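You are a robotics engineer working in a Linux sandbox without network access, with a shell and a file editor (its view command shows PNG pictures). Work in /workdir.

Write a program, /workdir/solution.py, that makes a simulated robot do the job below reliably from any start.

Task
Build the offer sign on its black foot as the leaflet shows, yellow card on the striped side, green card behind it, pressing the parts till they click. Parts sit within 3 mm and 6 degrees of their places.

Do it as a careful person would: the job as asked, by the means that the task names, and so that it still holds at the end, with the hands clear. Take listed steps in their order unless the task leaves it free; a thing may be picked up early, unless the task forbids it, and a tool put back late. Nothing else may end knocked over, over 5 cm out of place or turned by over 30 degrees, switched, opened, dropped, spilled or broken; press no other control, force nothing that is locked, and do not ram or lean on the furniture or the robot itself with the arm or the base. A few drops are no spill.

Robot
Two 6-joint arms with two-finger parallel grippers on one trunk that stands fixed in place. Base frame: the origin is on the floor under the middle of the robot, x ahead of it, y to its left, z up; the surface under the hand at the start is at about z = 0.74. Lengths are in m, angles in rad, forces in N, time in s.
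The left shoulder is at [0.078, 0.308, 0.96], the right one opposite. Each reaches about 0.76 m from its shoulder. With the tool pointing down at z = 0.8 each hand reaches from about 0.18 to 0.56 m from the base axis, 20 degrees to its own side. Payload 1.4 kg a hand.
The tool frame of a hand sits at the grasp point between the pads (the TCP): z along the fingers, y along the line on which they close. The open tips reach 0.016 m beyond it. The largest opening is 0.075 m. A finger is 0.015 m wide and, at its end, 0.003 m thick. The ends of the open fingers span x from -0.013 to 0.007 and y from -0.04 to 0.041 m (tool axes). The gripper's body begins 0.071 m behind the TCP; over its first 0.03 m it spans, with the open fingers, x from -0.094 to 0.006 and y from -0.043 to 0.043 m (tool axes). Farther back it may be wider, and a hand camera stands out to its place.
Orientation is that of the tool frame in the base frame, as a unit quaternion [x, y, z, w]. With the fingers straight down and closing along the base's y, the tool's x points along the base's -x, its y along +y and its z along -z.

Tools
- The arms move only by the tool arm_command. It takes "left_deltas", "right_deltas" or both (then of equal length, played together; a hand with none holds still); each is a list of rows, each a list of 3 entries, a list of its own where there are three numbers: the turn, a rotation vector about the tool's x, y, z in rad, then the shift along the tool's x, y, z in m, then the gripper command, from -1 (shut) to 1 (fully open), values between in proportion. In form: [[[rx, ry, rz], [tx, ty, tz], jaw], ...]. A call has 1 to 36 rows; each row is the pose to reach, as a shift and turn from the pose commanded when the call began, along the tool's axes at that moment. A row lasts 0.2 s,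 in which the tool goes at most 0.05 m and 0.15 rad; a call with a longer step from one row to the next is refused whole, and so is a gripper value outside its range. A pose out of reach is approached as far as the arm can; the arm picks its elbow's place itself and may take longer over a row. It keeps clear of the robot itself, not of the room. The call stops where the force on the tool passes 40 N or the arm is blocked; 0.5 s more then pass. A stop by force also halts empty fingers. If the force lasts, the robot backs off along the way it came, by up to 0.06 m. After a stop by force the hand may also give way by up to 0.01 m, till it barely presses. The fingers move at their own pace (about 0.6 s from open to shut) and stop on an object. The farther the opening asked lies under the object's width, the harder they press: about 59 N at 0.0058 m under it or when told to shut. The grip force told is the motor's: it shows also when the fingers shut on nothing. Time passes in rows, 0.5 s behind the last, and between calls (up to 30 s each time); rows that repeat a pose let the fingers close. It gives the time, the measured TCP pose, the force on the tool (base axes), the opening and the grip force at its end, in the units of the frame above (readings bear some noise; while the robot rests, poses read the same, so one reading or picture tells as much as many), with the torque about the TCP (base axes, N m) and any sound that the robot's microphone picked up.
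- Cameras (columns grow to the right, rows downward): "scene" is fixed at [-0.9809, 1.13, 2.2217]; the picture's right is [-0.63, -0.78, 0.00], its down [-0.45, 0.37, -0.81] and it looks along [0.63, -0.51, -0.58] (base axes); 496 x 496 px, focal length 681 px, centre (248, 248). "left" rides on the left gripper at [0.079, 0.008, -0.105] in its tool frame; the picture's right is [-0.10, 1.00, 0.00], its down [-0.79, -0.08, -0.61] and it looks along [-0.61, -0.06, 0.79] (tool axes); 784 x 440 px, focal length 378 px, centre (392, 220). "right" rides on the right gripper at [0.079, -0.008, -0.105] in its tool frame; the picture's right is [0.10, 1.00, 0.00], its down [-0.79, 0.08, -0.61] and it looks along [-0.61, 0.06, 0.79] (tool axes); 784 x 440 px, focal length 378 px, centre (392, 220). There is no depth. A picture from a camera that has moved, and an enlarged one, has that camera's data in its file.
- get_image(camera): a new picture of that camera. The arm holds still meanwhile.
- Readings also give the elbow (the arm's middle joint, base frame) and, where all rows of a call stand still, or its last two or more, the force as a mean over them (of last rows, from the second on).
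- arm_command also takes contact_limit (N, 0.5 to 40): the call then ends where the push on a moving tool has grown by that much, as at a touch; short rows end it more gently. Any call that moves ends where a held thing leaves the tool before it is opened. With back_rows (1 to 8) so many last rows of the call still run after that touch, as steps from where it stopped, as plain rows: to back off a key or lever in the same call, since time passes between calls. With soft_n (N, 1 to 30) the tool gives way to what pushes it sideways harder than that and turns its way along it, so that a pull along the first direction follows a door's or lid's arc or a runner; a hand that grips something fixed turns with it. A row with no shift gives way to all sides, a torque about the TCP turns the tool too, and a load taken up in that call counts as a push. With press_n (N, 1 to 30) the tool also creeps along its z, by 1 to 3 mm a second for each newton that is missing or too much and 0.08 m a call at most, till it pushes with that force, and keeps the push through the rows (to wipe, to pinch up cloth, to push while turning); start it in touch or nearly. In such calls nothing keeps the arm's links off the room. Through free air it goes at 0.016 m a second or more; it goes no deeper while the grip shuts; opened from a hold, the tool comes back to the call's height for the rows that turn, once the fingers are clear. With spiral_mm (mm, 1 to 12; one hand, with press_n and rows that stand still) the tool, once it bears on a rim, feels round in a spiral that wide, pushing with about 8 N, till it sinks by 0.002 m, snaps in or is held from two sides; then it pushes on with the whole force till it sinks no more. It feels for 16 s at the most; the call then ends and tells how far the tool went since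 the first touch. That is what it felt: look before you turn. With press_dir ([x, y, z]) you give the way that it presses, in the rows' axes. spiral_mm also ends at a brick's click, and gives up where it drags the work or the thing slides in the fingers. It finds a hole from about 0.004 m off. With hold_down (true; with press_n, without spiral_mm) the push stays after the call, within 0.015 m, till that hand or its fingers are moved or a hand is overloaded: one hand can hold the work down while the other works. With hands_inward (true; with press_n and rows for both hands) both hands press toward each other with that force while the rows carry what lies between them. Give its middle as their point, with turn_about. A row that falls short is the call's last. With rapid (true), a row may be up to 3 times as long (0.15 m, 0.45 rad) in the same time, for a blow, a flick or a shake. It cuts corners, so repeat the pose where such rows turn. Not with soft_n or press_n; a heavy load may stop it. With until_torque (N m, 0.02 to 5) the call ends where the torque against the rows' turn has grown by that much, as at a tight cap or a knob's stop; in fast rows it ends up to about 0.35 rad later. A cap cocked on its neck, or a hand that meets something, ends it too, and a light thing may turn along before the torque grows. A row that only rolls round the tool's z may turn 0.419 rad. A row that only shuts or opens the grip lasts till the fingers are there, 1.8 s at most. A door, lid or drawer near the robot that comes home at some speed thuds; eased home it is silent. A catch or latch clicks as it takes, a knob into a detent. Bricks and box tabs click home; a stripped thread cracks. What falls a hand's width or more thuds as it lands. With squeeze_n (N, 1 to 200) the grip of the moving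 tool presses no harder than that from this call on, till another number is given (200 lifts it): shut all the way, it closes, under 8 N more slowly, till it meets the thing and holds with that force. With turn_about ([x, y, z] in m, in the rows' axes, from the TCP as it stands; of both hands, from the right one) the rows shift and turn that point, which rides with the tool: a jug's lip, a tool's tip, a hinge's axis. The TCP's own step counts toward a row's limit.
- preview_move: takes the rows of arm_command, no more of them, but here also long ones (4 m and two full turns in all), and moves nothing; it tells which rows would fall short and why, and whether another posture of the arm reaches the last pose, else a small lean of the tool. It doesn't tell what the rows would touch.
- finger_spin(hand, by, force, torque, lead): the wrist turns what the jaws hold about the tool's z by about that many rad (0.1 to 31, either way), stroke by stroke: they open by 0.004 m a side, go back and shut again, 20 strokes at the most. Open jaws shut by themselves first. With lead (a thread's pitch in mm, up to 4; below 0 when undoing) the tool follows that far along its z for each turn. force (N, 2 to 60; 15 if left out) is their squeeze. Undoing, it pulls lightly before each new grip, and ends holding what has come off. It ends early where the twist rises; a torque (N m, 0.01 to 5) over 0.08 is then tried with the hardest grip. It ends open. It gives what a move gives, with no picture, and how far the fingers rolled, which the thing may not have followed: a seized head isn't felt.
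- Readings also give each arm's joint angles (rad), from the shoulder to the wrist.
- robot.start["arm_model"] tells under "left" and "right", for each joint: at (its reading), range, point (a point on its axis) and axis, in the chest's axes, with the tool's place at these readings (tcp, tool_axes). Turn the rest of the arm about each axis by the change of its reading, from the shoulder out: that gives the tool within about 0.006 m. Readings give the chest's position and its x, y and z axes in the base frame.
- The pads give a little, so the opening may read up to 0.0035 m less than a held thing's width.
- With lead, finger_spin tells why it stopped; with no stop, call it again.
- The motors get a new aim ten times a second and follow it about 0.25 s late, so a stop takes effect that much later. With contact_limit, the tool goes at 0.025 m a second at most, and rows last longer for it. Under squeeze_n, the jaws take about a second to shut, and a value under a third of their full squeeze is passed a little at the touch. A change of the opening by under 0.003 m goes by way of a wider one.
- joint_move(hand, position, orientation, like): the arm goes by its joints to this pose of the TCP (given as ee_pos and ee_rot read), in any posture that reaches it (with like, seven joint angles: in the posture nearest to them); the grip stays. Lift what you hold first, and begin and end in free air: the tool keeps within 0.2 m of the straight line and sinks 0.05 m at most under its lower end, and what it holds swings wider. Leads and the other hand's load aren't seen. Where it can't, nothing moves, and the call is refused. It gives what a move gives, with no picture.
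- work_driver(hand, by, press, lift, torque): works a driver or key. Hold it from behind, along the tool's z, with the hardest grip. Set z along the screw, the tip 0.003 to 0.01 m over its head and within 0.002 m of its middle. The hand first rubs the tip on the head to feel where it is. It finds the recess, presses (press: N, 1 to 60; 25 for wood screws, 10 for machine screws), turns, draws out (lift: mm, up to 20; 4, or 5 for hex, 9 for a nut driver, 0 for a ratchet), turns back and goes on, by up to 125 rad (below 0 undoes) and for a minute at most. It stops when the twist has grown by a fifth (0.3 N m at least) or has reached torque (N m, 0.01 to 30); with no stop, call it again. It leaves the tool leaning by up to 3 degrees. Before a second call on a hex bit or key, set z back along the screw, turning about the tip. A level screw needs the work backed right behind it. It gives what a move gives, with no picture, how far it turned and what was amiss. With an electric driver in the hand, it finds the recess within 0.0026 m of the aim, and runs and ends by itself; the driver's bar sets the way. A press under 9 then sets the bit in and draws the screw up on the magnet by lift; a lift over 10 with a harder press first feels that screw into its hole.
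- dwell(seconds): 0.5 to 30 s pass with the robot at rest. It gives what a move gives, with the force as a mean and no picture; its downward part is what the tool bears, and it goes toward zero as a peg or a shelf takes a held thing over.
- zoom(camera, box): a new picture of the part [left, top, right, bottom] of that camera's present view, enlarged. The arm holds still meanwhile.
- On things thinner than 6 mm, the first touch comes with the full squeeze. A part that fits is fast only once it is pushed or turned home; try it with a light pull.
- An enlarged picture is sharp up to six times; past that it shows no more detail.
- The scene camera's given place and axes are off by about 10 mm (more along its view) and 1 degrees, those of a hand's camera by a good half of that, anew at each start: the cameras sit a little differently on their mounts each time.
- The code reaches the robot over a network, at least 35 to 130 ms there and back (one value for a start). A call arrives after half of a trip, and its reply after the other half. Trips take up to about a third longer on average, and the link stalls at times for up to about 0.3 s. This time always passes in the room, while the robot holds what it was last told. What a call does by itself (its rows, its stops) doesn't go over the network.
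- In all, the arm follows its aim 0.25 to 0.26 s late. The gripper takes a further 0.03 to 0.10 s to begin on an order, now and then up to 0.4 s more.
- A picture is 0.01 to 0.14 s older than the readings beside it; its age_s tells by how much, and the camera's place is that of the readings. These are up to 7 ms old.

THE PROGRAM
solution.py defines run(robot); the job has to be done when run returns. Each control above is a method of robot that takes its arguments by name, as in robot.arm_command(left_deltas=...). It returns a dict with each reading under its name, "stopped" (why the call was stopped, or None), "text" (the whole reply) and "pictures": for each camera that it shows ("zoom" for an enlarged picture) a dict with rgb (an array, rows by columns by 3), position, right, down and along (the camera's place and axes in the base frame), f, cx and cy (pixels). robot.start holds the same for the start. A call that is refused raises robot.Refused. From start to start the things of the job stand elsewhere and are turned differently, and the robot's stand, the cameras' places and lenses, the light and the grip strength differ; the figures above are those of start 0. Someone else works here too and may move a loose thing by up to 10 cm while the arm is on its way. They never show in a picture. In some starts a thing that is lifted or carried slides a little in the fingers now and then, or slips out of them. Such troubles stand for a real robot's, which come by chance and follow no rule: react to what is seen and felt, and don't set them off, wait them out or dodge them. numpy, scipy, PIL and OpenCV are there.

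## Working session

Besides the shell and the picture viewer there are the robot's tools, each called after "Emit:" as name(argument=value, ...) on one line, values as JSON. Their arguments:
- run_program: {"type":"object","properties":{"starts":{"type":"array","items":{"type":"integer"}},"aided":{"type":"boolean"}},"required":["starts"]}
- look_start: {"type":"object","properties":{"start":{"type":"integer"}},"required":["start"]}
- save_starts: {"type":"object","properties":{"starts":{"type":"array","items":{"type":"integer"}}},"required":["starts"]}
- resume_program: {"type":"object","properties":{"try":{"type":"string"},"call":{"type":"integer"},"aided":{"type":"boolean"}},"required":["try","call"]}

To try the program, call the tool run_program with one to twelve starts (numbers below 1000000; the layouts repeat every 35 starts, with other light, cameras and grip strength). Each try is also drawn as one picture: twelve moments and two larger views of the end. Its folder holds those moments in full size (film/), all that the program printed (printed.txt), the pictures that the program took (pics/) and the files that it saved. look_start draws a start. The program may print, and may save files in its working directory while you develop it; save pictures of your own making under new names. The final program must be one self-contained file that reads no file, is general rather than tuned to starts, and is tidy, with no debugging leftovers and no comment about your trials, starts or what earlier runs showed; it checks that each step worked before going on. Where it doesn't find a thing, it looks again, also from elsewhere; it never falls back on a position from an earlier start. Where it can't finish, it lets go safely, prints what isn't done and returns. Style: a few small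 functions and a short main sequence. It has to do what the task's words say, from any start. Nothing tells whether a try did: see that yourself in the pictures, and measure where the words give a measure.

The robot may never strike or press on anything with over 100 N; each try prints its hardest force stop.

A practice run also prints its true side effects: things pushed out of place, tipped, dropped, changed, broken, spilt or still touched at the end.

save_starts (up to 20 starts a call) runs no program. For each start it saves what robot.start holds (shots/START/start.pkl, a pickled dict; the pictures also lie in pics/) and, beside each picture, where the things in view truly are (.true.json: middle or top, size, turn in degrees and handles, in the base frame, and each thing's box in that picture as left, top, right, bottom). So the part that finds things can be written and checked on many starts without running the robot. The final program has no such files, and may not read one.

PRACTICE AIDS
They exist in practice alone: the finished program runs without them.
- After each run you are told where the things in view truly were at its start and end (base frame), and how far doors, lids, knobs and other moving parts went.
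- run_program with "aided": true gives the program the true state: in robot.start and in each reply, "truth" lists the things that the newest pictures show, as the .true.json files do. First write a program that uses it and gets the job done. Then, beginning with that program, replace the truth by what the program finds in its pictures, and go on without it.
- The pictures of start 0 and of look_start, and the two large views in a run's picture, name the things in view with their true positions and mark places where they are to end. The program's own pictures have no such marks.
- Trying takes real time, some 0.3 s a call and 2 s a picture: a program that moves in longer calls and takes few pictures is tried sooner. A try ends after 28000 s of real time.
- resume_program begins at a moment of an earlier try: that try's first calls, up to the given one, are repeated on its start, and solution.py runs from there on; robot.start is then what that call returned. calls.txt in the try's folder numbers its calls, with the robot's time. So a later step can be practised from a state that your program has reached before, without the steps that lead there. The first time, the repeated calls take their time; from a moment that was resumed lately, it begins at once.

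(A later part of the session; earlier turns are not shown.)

View /workdir/dev/v.png

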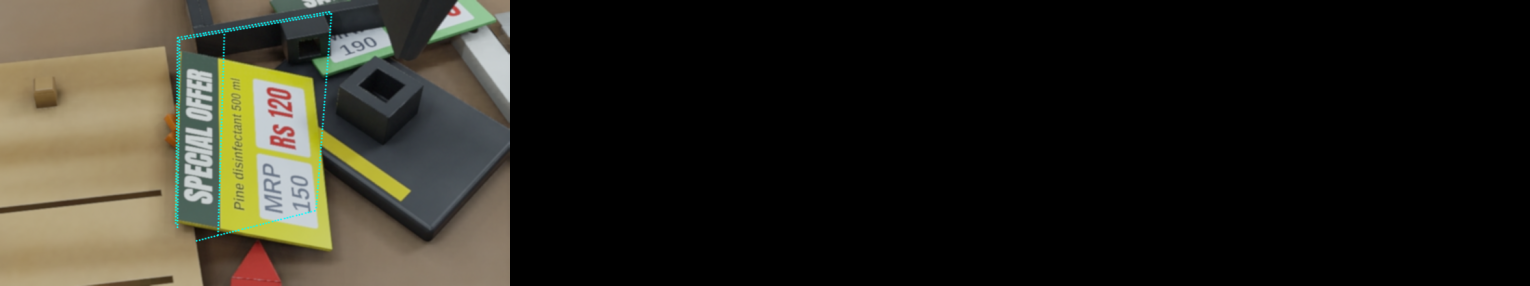

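```bash
cd /workdir && ls -la . src dev && wc -l src/*.py && cat dev/build.py
```

```text
.:
total 112
drwxr-xr-x  8 agent agent  4096 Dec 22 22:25 .
drwxr-xr-x 22 root  root   4096 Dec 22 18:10 ..
drwxr-xr-x  3 agent agent  4096 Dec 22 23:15 dev
drwxr-xr-x  2 agent agent  4096 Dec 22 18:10 pics
drwxr-xr-x 64 agent agent  4096 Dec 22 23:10 runs
drwxr-xr-x 37 agent agent  4096 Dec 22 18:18 shots
-rw-r--r--  1 agent agent 80496 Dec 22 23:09 solution.py
drwxr-xr-x  2 agent agent  4096 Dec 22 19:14 src
drwxr-xr-x  3 agent agent  4096 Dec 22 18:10 start0

dev:
total 24780
drwxr-xr-x 3 agent agent     4096 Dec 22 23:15 .
drwxr-xr-x 8 agent agent     4096 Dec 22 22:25 ..
-rw-r--r-- 1 agent agent      893 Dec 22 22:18 armrect.py
-rw-r--r-- 1 agent agent      662 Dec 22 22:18 armview.py
-rw-r--r-- 1 agent agent    21066 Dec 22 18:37 b0.pkl
-rw-r--r-- 1 agent agent    21100 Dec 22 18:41 b1.pkl
-rw-r--r-- 1 agent agent     3245 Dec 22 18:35 b2.py
-rw-r--r-- 1 agent agent     3745 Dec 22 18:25 base.py
-rw-r--r-- 1 agent agent      332 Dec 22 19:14 build.py
-rw-r--r-- 1 agent agent     2665 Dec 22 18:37 bundle.py
-rw-r--r-- 1 agent agent      958 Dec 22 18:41 dims.py
-rw-r--r-- 1 agent agent      337 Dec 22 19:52 ed.py
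-rw-r--r-- 1 agent agent      419 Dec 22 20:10 exp1.py
-rw-r--r-- 1 agent agent     1638 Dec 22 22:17 exp2.py
-rw-r--r-- 1 agent agent      469 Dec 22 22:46 exp3.py
-rw-r--r-- 1 agent agent     2428 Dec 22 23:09 exp4.py
-rw-r--r-- 1 agent agent     3797 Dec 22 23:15 fall.py
-rw-r--r-- 1 agent agent     1730 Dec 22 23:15 falltest.py
-rw-r--r-- 1 agent agent     3459 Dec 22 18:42 fing.py
-rw-r--r-- 1 agent agent      864 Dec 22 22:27 fric.py
-rw-r--r-- 1 agent agent     1240 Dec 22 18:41 kerr.py
-rw-r--r-- 1 agent agent     1037 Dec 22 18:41 kerr2.py
-rw-r--r-- 1 agent agent     1057 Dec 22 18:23 kin.py
-rw-r--r-- 1 agent agent    46527 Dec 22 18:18 layouts.png
-rw-r--r-- 1 agent agent     1513 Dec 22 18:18 layouts.py
-rw-r--r-- 1 agent agent      132 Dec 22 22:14 lg.sh
-rw-r--r-- 1 agent agent     1068 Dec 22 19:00 lib.py
-rw-r--r-- 1 agent agent       64 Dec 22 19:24 mk.sh
-rw-r--r-- 1 agent agent     3098 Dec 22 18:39 models.py
-rw-r--r-- 1 agent agent      738 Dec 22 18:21 mont.py
-rw-r--r-- 1 agent agent      969 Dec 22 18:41 o.txt
drwxr-xr-x 3 agent agent     4096 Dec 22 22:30 old
-rw-r--r-- 1 agent agent      682 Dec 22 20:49 pic.py
-rw-r--r-- 1 agent agent     1734 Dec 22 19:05 plantest.py
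-rw-r--r-- 1 agent agent      196 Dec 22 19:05 pt.sh
-rw-r--r-- 1 agent agent     1009 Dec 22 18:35 rect.py
-rw-r--r-- 1 agent agent     2052 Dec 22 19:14 replay.py
-rw-r--r-- 1 agent agent      552 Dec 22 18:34 show.py
-rw-r--r-- 1 agent agent 24905327 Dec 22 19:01 stat.pkl
-rw-r--r-- 1 agent agent      777 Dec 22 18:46 stiff.py
-rw-r--r-- 1 agent agent     1455 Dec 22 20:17 sum.py
-rw-r--r-- 1 agent agent      727 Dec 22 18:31 t1.py
-rw-r--r-- 1 agent agent     1689 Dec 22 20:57 t10.py
-rw-r--r-- 1 agent agent     1367 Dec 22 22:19 t11.py
-rw-r--r-- 1 agent agent      683 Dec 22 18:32 t2.py
-rw-r--r-- 1 agent agent      309 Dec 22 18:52 t3.py
-rw-r--r-- 1 agent agent      544 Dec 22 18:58 t4.py
-rw-r--r-- 1 agent agent     1878 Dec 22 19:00 t5.py
-rw-r--r-- 1 agent agent     1667 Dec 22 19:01 t6.py
-rw-r--r-- 1 agent agent     1565 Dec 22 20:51 t7.py
-rw-r--r-- 1 agent agent     1834 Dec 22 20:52 t8.py
-rw-r--r-- 1 agent agent      446 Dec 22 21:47 t9.py
-rw-r--r-- 1 agent agent     1669 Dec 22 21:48 tail.py
-rw-r--r-- 1 agent agent   166144 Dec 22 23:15 v.png

src:
total 100
drwxr-xr-x 2 agent agent  4096 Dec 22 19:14 .
drwxr-xr-x 8 agent agent  4096 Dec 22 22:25 ..
-rw-r--r-- 1 agent agent  5318 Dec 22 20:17 a_geom.py
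-rw-r--r-- 1 agent agent  6598 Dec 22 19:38 b_shape.py
-rw-r--r-- 1 agent agent  6030 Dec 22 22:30 c_parts.py
-rw-r--r-- 1 agent agent 11545 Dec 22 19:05 d_see.py
-rw-r--r-- 1 agent agent  6451 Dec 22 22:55 e_world.py
-rw-r--r-- 1 agent agent  8617 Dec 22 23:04 f_rig.py
-rw-r--r-- 1 agent agent  7246 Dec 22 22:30 g_find.py
-rw-r--r-- 1 agent agent 11795 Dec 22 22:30 h_plan.py
-rw-r--r-- 1 agent agent 12799 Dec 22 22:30 i_job.py
  152 src/a_geom.py
  124 src/b_shape.py
   84 src/c_parts.py
  190 src/d_see.py
  128 src/e_world.py
  166 src/f_rig.py
  120 src/g_find.py
  214 src/h_plan.py
  305 src/i_job.py
 1483 total
import glob,sys
s=''.join(open(f).read() for f in sorted(glob.glob('/workdir/src/[a-y]_*.py')))
if 'final' in sys.argv: s=''.join(l for l in s.splitlines(True) if not l.rstrip().endswith('#D'))
else: s+=open('/workdir/dev/tail.py').read()
open('/workdir/solution.py','w').write(s);compile(s,'s','exec');print(s.count('\n'),'lines')
```

```bash
cd /workdir && cat src/a_geom.py src/b_shape.py src/c_parts.py
```

```text
"""Builds the offer sign: stem, arrow, frame, green card, yellow card, top rail and star on the foot.

Every part has a small solid model whose edges are fitted to the hand cameras' pictures. One Kalman
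filter holds the parts' poses and the arms' reading errors. One hand sets a part, the other watches.
"""
import copy
import itertools

import cv2
import numpy as np
from scipy.spatial.transform import Rotation

MM, DEG = 1e-3, np.pi / 180
TABLE = 0.74
SIDES = ('left', 'right')
OTHER = {'left': 'right', 'right': 'left'}
UP = np.array([0.0, 0.0, 1.0])


class Trouble(Exception):
    """A step did not work."""


# ---------------------------------------------------------------- poses

def norm(v):
    return np.linalg.norm(v, axis=-1)


def unit(v):
    return v / (norm(v)[..., None] + 1e-12)


def pose(shift=(0, 0, 0), turn=(0, 0, 0)):
    T = np.eye(4)
    T[:3, :3] = cv2.Rodrigues(np.array(turn, float))[0]
    T[:3, 3] = shift
    return T


def from_twist(x):
    return pose(x[:3], x[3:])


def to_twist(T):
    R = T[:3, :3]
    w = np.array([R[2, 1] - R[1, 2], R[0, 2] - R[2, 0], R[1, 0] - R[0, 1]]) / 2
    sine, cosine = norm(w), (np.trace(R) - 1) / 2
    if cosine < -0.9:
        return np.r_[T[:3, 3], Rotation.from_matrix(R).as_rotvec()]
    return np.r_[T[:3, 3], w * (np.arctan2(sine, cosine) / sine if sine > 1e-9 else 1.0)]


def inv(T):
    out = np.eye(4)
    out[:3, :3] = T[:3, :3].T
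    out[:3, 3] = -T[:3, :3].T @ T[:3, 3]
    return out


def adjoint(T):
    """Turns a small twist in the frame T into the same motion in the frame that T is given in."""
    (x, y, z), A = T[:3, 3], np.zeros((6, 6))
    A[:3, :3] = A[3:, 3:] = T[:3, :3]
    A[:3, 3:] = np.array([[0, -z, y], [z, 0, -x], [-y, x, 0]]) @ T[:3, :3]
    return A


def apply(T, points):
    return np.asarray(points) @ T[:3, :3].T + T[:3, 3]


def yawed(angle, shift=(0, 0, 0)):
    return pose(shift, (0, 0, angle))


def raised(T, height):
    return pose((0, 0, height)) @ T


def gap(A, B):
    """Distance and angle between two poses."""
    x = to_twist(inv(A) @ B)
    return norm(x[:3]), norm(x[3:])


def spread(*values):
    """Standard deviations of a twist, given in mm and degrees."""
    return np.array(values) * np.repeat([MM, DEG], 3)


# ---------------------------------------------------------------- arm kinematics

SHOULDER = {'left': np.array([0.06, 0.3, 0.96]), 'right': np.array([0.06, -0.3, 0.96])}
SHOULDER_OUT, UPPER_ARM, WRIST_DROP = 0.02, 0.264, 0.074
FOREARM, FOREARM_SKEW = np.hypot(0.245, 0.06), np.arctan2(0.06, 0.245)
WRIST_TO_TCP = np.array([0.044, 0.0, 0.1663])
JOINT_LOW, JOINT_HIGH = np.array([-2.0, -1.3, 0.4, -1.535, -1.535, -2.059]), np.array([2.0, 2.0, 3.0, 1.535, 1.535, 2.059])
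STIFFNESS = np.array([80.0, 80.0, 80.0, 10.0, 10.0, 10.0])
LINK_MASSES = ((1, (0, 0, 0.13), 1.3), (2, (0, 0, 0.125), 1.0), (2, (0, 0, 0.25), 0.45), (3, (0, 0, -0.07), 0.45), (5, (0, 0, -0.056), 0.8))
DOWN = pose(turn=(0, np.pi, 0))


def pointing(place, yaw, tilt):
    """A tool pose whose fingers lean forward from straight down."""
    return yawed(yaw, place) @ pose(turn=(0, -tilt, 0)) @ DOWN


def solve_arm(side, T):
    """The joint angles for one or many tool poses; out of reach, the elbow's lies beyond its limit."""
    x, y, z = np.moveaxis(T[..., :3, 3] - T[..., :3, :3] @ WRIST_TO_TCP - SHOULDER[side], -1, 0)
    swing, R = np.arctan2(y, x), np.moveaxis(T[..., :3, :3] * (-1, 1, -1), (-2, -1), (0, 1))
    out, across = np.cos(swing) * R[0] + np.sin(swing) * R[1], np.cos(swing) * R[1] - np.sin(swing) * R[0]
    pitch, lean, roll = np.arctan2(out[2], R[2, 2]), -np.arcsin(np.clip(across[2], -1, 1)), np.arctan2(across[0], across[1])
    r, z = np.hypot(x, y) + WRIST_DROP * np.sin(pitch) - SHOULDER_OUT, z + WRIST_DROP * np.cos(pitch)
    a, b, d = UPPER_ARM, FOREARM, np.hypot(r, z)
    lift = np.arctan2(r, z) - np.arccos(np.clip((a * a + d * d - b * b) / (2 * a * d), -1, 1))
    bend = np.arccos(np.clip((d * d - a * a - b * b) / (2 * a * b), -1, 1)) + FOREARM_SKEW
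    return np.stack([swing, lift, bend, pitch + np.pi - lift - bend, lean, roll], -1)


def room(q):
    """How far the joints are from their nearest limit."""
    return np.minimum(q - JOINT_LOW, JOINT_HIGH - q).min(-1)


def links(side, q):
    """The frames of the six links, each at its joint, and the tool's."""
    steps = (pose(SHOULDER[side], (0, 0, q[0])), pose((SHOULDER_OUT, 0, 0), (0, q[1], 0)),
             pose((0, 0, UPPER_ARM), (0, q[2] - FOREARM_SKEW, 0)), pose((0, 0, FOREARM), (0, q[3] + FOREARM_SKEW - np.pi, 0)),
             pose((0, 0, -WRIST_DROP), (q[4], 0, 0)), yawed(q[5]), DOWN @ pose(WRIST_TO_TCP))
    return np.array(list(itertools.accumulate(steps, np.matmul)))


def joint_twists(frames):
    """In columns, the motion that each joint gives, in the base frame."""
    axes = frames[np.arange(6), :3, (2, 1, 1, 1, 0, 2)]
    return np.c_[np.cross(frames[:6, :3, 3], axes), axes].T


def joint_torques(frames, force, point):
    return np.r_[force, np.cross(point, force)] @ joint_twists(frames)


def gravity_torques(frames):
    moments = np.zeros((6, 6))
    for link, point, mass in LINK_MASSES:
        x, y, _ = apply(frames[link], point)
        moments[:, :link + 1] += 9.8 * mass * np.array([[0, 0, -1, -y, x, 0]]).T
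    return (moments * joint_twists(frames)).sum(0)


# ---------------------------------------------------------------- solid models

def ring(z, half_x, half_y, x=0.0, y=0.0):
    return [(x - half_x, y - half_y, z), (x + half_x, y - half_y, z), (x + half_x, y + half_y, z), (x - half_x, y + half_y, z)]


def circle(z, radius, x=0.0, count=12):
    return [(x + radius * np.cos(a), radius * np.sin(a), z) for a in np.arange(count) * 2 * np.pi / count]


def block(z0, z1, *outline):
    return [ring(z0, *outline), ring(z1, *outline)]


def loop(points):
    return points + points[:1]


def plate(outline, half):
    """An upright flat piece with this (x, z) outline."""
    return [[(x, y, z) for x, z in outline] for y in (-half, half)]


class Shape:
    """Convex solids, each a stack of rings in mm, with points along their edges and along flat marks.

    tint: the colours in which it outdoes its surroundings; bevels: each solid's edge radius;
    smooth: solids that show only their rims; inner: solids that are seen against the shape itself.
    """

    def __init__(self, solids, marks=(), tint=(0, 0, 0), bevels=(), smooth=(), inner=(), light=(0, 0, 1), step=0.5, trusted=None):
        solids = [np.array(s, float) * MM for s in solids]
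        self.tint, self.light, self.step = np.array(tint, float), np.array(light, float), step * MM
        planes, edges = [], []
        for k, rings in enumerate(solids):
            faces, lines = self.faces_and_edges(rings)
            planes.append(faces)
            edges += [line + (bevels[k] * MM if k < len(bevels) else 0.0, k in smooth, k in inner, False) for line in lines]
        for mark in marks:
            mark = np.array(mark, float) * MM
            normal = unit(np.cross(mark[1] - mark[0], mark[2] - mark[1]) * 1e6)
            edges += [(a, b, normal, normal, 0.0, False, False, True) for a, b in zip(mark, mark[1:])]
        self.planes = np.vstack(planes)
        self.starts = np.cumsum([0] + [len(p) for p in planes[:-1]])
        self.corners = np.vstack([s.reshape(-1, 3) for s in solids])
        self.centre = (self.corners.min(0) + self.corners.max(0)) / 2
        self.radius = norm(self.corners - self.centre).max()
        self.sample(edges, trusted)

    @staticmethod
    def faces_and_edges(rings):
        middle, count = rings.mean((0, 1)), rings.shape[1]

        def face(corners):
            centre = corners.mean(0)
            normal = unit(np.cross(corners - centre, np.roll(corners, -1, 0) - centre).sum(0) * 1e6)
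            normal = normal * np.sign(normal @ (centre - middle))
            return np.r_[normal, normal @ centre]
        walls = [[face(np.array([a[i - 1], a[i], b[i], b[i - 1]])) for i in range(count)] for a, b in zip(rings, rings[1:])]
        layers = [[face(rings[0])] * count] + walls + [[face(rings[-1])] * count]
        lines = [(r[i - 1], r[i], layers[k][i][:3], layers[k + 1][i][:3]) for k, r in enumerate(rings) for i in range(count)]
        lines += [(rings[k, i - 1], rings[k + 1, i - 1], wall[i - 1][:3], wall[i][:3]) for k, wall in enumerate(walls) for i in range(count)]
        box = np.c_[np.r_[np.eye(3), -np.eye(3)], np.r_[rings.max((0, 1)), -rings.min((0, 1))]]
        return np.unique(np.vstack([layers[0][0], layers[-1][0], *sum(walls, []), box]).round(8) + 0.0, axis=0), lines

    def sample(self, edges, trusted):
        """Points along the edges that show, for fitting, and sparser dots along all of them, for clearance."""
        a, b, *traits = (np.array(column) for column in zip(*edges))
        counts = np.maximum(1, (norm(b - a) / self.step).astype(int))
        edge = np.repeat(np.arange(len(edges)), counts)
        points = a[edge] + (b - a)[edge] * np.concatenate([(np.arange(n) + 0.5) / n for n in counts])[:, None]
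        along, n1, n2, bevel, smooth, inner, mark = (v[edge] for v in [unit(b - a)] + traits)
        keep = self.distance(points) > -0.05 * MM
        for own, other in ((n1, n2), (n2, n1)):
            beyond = points + 0.4 * MM * unit(other - own * np.sum(own * other, 1, keepdims=True))
            keep &= mark | (self.distance(beyond - 0.1 * MM * own) >= 0) | (self.distance(beyond + 0.1 * MM * own) <= 0)
        self.dots = np.vstack([np.unique(self.corners, axis=0), points[keep & ~mark][::12]])
        if trusted:
            keep &= trusted(points / MM, along)
        self.points, self.along, self.n1, self.n2, self.bevel, self.smooth, self.inner, self.mark = (
            v[keep] for v in (points, along, n1, n2, bevel, smooth, inner, mark))

    def distance(self, points):
        """About how far the points lie outside the shape."""
        outside = self.planes[:, :3] @ points.T - self.planes[:, 3:]
        return np.maximum.reduceat(outside, self.starts).min(0)

    def hides(self, points, eye, grow):
        """Whether the shape, grown by a margin, lies between each point and the eye."""
        near = points @ self.planes[:, :3].T - self.planes[:, 3] - grow
        far = self.planes[:, :3] @ eye - self.planes[:, 3] - grow
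        with np.errstate(divide='ignore', invalid='ignore'):
            cross = near / (near - far)
        enter = np.where(near > 0, np.where(far > 0, 2.0, cross), 0.0)
        leave = np.where((near <= 0) & (far > 0), cross, 1.0)
        return (np.maximum.reduceat(enter, self.starts, axis=1) < np.minimum.reduceat(leave, self.starts, axis=1)).any(1)


def clearance(bodies, others, enough=0.03):
    """The least distance between two lists of placed shapes, as far as it is under enough."""
    centres = np.array([apply(T, shape.centre) for shape, T in bodies])
    radii = np.array([shape.radius for shape, _ in bodies])
    for other, place in others:
        back = inv(place)
        for k in np.flatnonzero(other.distance(apply(back, centres)) - radii < enough):
            shape, T = bodies[k][0], back @ bodies[k][1]
            enough = min(enough, other.distance(apply(T, shape.dots)).min(), shape.distance(apply(inv(T), other.dots)).min())
    return enough


def hidden(points, eye, bodies, grow):
    """Whether one of the placed shapes lies between each point and the eye."""
    covered = np.zeros(len(points), bool)
    sight = points - eye
    for shape, T in bodies:
        centre = apply(T, shape.centre) - eye
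        nearest = sight * np.clip(sight @ centre / np.sum(sight * sight, 1), 0, 1)[:, None]
        close = ~covered & (norm(nearest - centre) < shape.radius + 2 * grow)
        if close.any():
            back = inv(T)
            covered[close] = shape.hides(apply(back, points[close] - (2 * grow + 0.5 * MM) * unit(sight[close])), apply(back, eye), grow)
    return covered


# ---------------------------------------------------------------- the parts, the robot and the room

def frame_solids():
    solids = [block(0, 16.3, 11.8, 9.1), block(16.3, 23.8, 59.6, 9)]
    for s in (-1, 1):
        solids += [block(23.8, 98.3, 3.15, 9, s * 56.45), [circle(z, r, s * 56.3) for z, r in ((98.3, 2.3), (103, 2.3), (105.4, 1.5))]]
        solids += [[ring(z, 2.8, (9 - y) / 2, s * 50.5, k * (9 + y) / 2) for z, y in ((23.8, 5.4), (93.4, 5.4), (97.4, 7.8))] for k in (-1, 1)]
        solids += [[ring(z, 2.8, y, s * 50.5) for z, y in ((23.8, 2.3), (93.4, 2.3), (97.4, 1.2))]]
    return solids


def star_solids():
    rim = [(r * np.sin(k * 15 * DEG), 36 + r * np.cos(k * 15 * DEG)) for k, r in enumerate([27, 21] * 12)]
    return [block(0, 13.5, 12, 8)] + [plate([(0, 36), rim[k - 1], rim[k], rim[k + 1]], 2) for k in range(0, 24, 2)]


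def finger_solids(s, off=0.0):
    rings = ((16, 6.1, -3.7, 0.4, 3.1), (13, 6.2, -7.5, 0.1, 3.7), (-11.5, 6.5, -29.5, 1.1, 7.9), (-40, 6.9, -49.6, 1.7, 19.5),
             (-54, 7, -62, 1.7, 25), (-54.5, 7, -94, 1.7, 25), (-71, 7, -94, 1.7, 25))
    rings = [[(x, s * (off + y), z) for x, y in ((back, inner), (front, inner), (front, outer), (back, outer))] for z, front, back, inner, outer in rings]
    return list(zip(rings, rings[1:]))


CARD = Shape([block(0, 73, 52.2, 1)], [[(-s * 52.2, s, 52.4), (s * 52.2, s, 52.4), (s * 52.2, s, 51.8)] for s in (-1, 1)],
             tint=(0, 1, -1), bevels=[0.1], light=(1, 0, 1))
SHAPES = {
    'foot': Shape([block(0, 12, 60, 40), block(12, 34, 15, 15)], [loop(ring(34, 8.35, 8.35))[::-1], loop(ring(12.3, 40, 4, 0, -32.1))],
                  tint=(-1, -1, -1), bevels=[3, 0.4]),
    'stem': Shape([[ring(0, 7.6, 7.6), ring(2.4, 8, 8), ring(75, 8, 8)], [ring(75, 5.5, 5.5), ring(85.7, 5.5, 5.5), ring(88, 4.4, 4.4)]], bevels=[0.4] * 2),
    'arrow': Shape([block(0, 22, 13, 13), plate([(13, 0), (45, 0), (65.8, 10.8), (65.8, 11.2), (45, 22), (13, 22)], 2)],
                   [loop(ring(22, 8.56, 8.56))[::-1]], tint=(1, -1, 0), bevels=[0.4] * 2),
    'frame': Shape(frame_solids(), tint=(-1, -1, -1), bevels=[0.4] * 2 + [0.5, 0, 0.3, 0.3, 0.3] * 2, smooth=(3, 8)),
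    'green card': CARD,
    'yellow card': CARD,
    'rail': Shape([block(0, 11.5, 62.7, 9), [ring(11.5, 3.5, 3.5), ring(18, 3.5, 3.5), ring(20.3, 2.75, 2.75)]],
                  [loop(circle(11.5, 2.87, x))[::-1] for x in (-56.3, 56.3)], tint=(0, 0, 1), bevels=[0.3] * 2, inner=[1]),
    'star': Shape(star_solids(), tint=(1, 0, -1), bevels=[0.4] + [0.2] * 12),
    'block': Shape([block(0, 23.5, 65.2, 80.2)], bevels=[0.3]),
    'fingers': Shape(finger_solids(-1, 37.5) + finger_solids(1, 37.5), tint=(-1, -1, -1), smooth=range(12),
                     trusted=lambda points, along: (points[:, 2] > -36) & ((abs(along[:, 2]) > 0.2) | (points[:, 2] > 15.5))),
}
FINGERS = {s: Shape(finger_solids(s)) for s in (-1, 1)}
PALM = Shape([block(-108, -59, 51, 45, -44), block(-200, -108, 30, 30, -44)], step=1)
CAMERA = Shape([block(-140, -99, 21, 25, 93), block(-129, -115, 45, 14, 30)], step=1)
LINKS = {2: Shape([block(-30, 285, 45, 42, -15)], step=2), 3: Shape([block(-50, 35, 36, 36), block(-104, -28, 34, 31, 59)], step=1.5)}
TRUNK = Shape([block(792, 858, 164, 450), block(858, 1500, 45, 45, -35)] + [block(858, 1000, 52, 52, 60, y) for y in (-300, 300)], step=4)
TABLE_TOP = Shape([block(640, 740, 800, 1200, 600)], step=200)
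LEAFLET = Shape([[ring(740, 100, 600, 100), ring(1010, 100, 600, 180)]], step=200)


class Part:
    """How a part is held and where it goes; lengths in mm, in the part's own frame.

    grips: (grasp point, closing axis, width, cost); mate, seat: the part that takes it, and where;
    turns: its symmetry; entry: how far over the seat it begins to fit tightly; clear: how far over it it is free;
    span: how far from its middle it fits; play: how exactly it is aimed; short: how far over the seat it is let go.
    """

    def __init__(self, grips, mate=None, seat=(0, 0, 0), turns=1, entry=0, clear=0, span=8, play=0.8, short=0, snaps=True):
        self.mate, self.seat, self.snaps = mate, pose(np.array(seat) * MM), snaps
        self.turns = np.array([yawed(k * 2 * np.pi / turns) for k in range(turns)])
        self.entry, self.clear, self.span, self.play, self.short = np.array([entry, max(entry, clear), span, play, short]) * MM
        grips = [(pointing(np.array(point) * MM, (flip + 90 * (axis == 'x')) * DEG, tilt * DEG), width * MM, cost)
                 for point, axis, width, cost in grips for flip in (0, 180) for tilt in range(-30, 76, 5)]
        self.grips, self.widths, self.costs = (np.array(column) for column in zip(*grips))


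CARD_GRIPS = [((0, 0, 78), 'y', 2, 0), ((-20, 0, 78), 'y', 2, 1), ((20, 0, 78), 'y', 2, 1)]
PARTS = {
    'foot': Part([((0, 0, 32), axis, 30, 0) for axis in 'xy']),
    'stem': Part([((0, 0, 56), axis, 16, 0) for axis in 'xy'], 'foot', (0, 0, 16), turns=4, entry=18),
    'arrow': Part([((0, 0, 20), 'y', 26, 0), ((28, 0, 20), 'y', 4, 4)], 'stem', (0, 0, 18), entry=57, clear=70, play=0.45, snaps=False),
    'frame': Part([((x, 0, 29), 'y', 18, abs(x) / 8) for x in (-6, 0, 6)] + [((x, 0, 88), 'y', 18, 7) for x in (-54, 54)]
                  + [((x, 0, 80), 'x', 12, 6) for x in (-53.6, 53.6)], 'stem', (0, 0, 75), turns=2, entry=13, span=5.5),
    'green card': Part(CARD_GRIPS, 'frame', (0, 3.85, 23.8), turns=2, entry=74, clear=82, span=30, snaps=False),
    'yellow card': Part(CARD_GRIPS, 'frame', (0, -3.85, 23.8), turns=2, entry=74, clear=82, span=30, short=13, snaps=False),
    'rail': Part([((0, 0, 18.2), 'y', 18, 0)], 'frame', (0, 0, 98.3), turns=2, entry=7.2, span=40),
    'star': Part([((0, 0, 38), 'y', 4, 0), ((0, 0, 40), 'x', 54, 6)], 'rail', (0, 0, 11.5), turns=2, entry=8.8, span=3.5),
}
STEPS = list(PARTS)[1:]
ON_BLOCK = {'green card': ((0, -0.0585, 0.006), spread(1, 0.7, 0.5, 2.5, 0.5, 1)), 'yellow card': ((0, -0.0135, 0.006), spread(1, 0.7, 0.5, 2.5, 0.5, 1)),
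            'frame': ((0, 0.05, 0.0235), spread(0.7, 0.7, 0.5, 0.7, 0.7, 2))}
```

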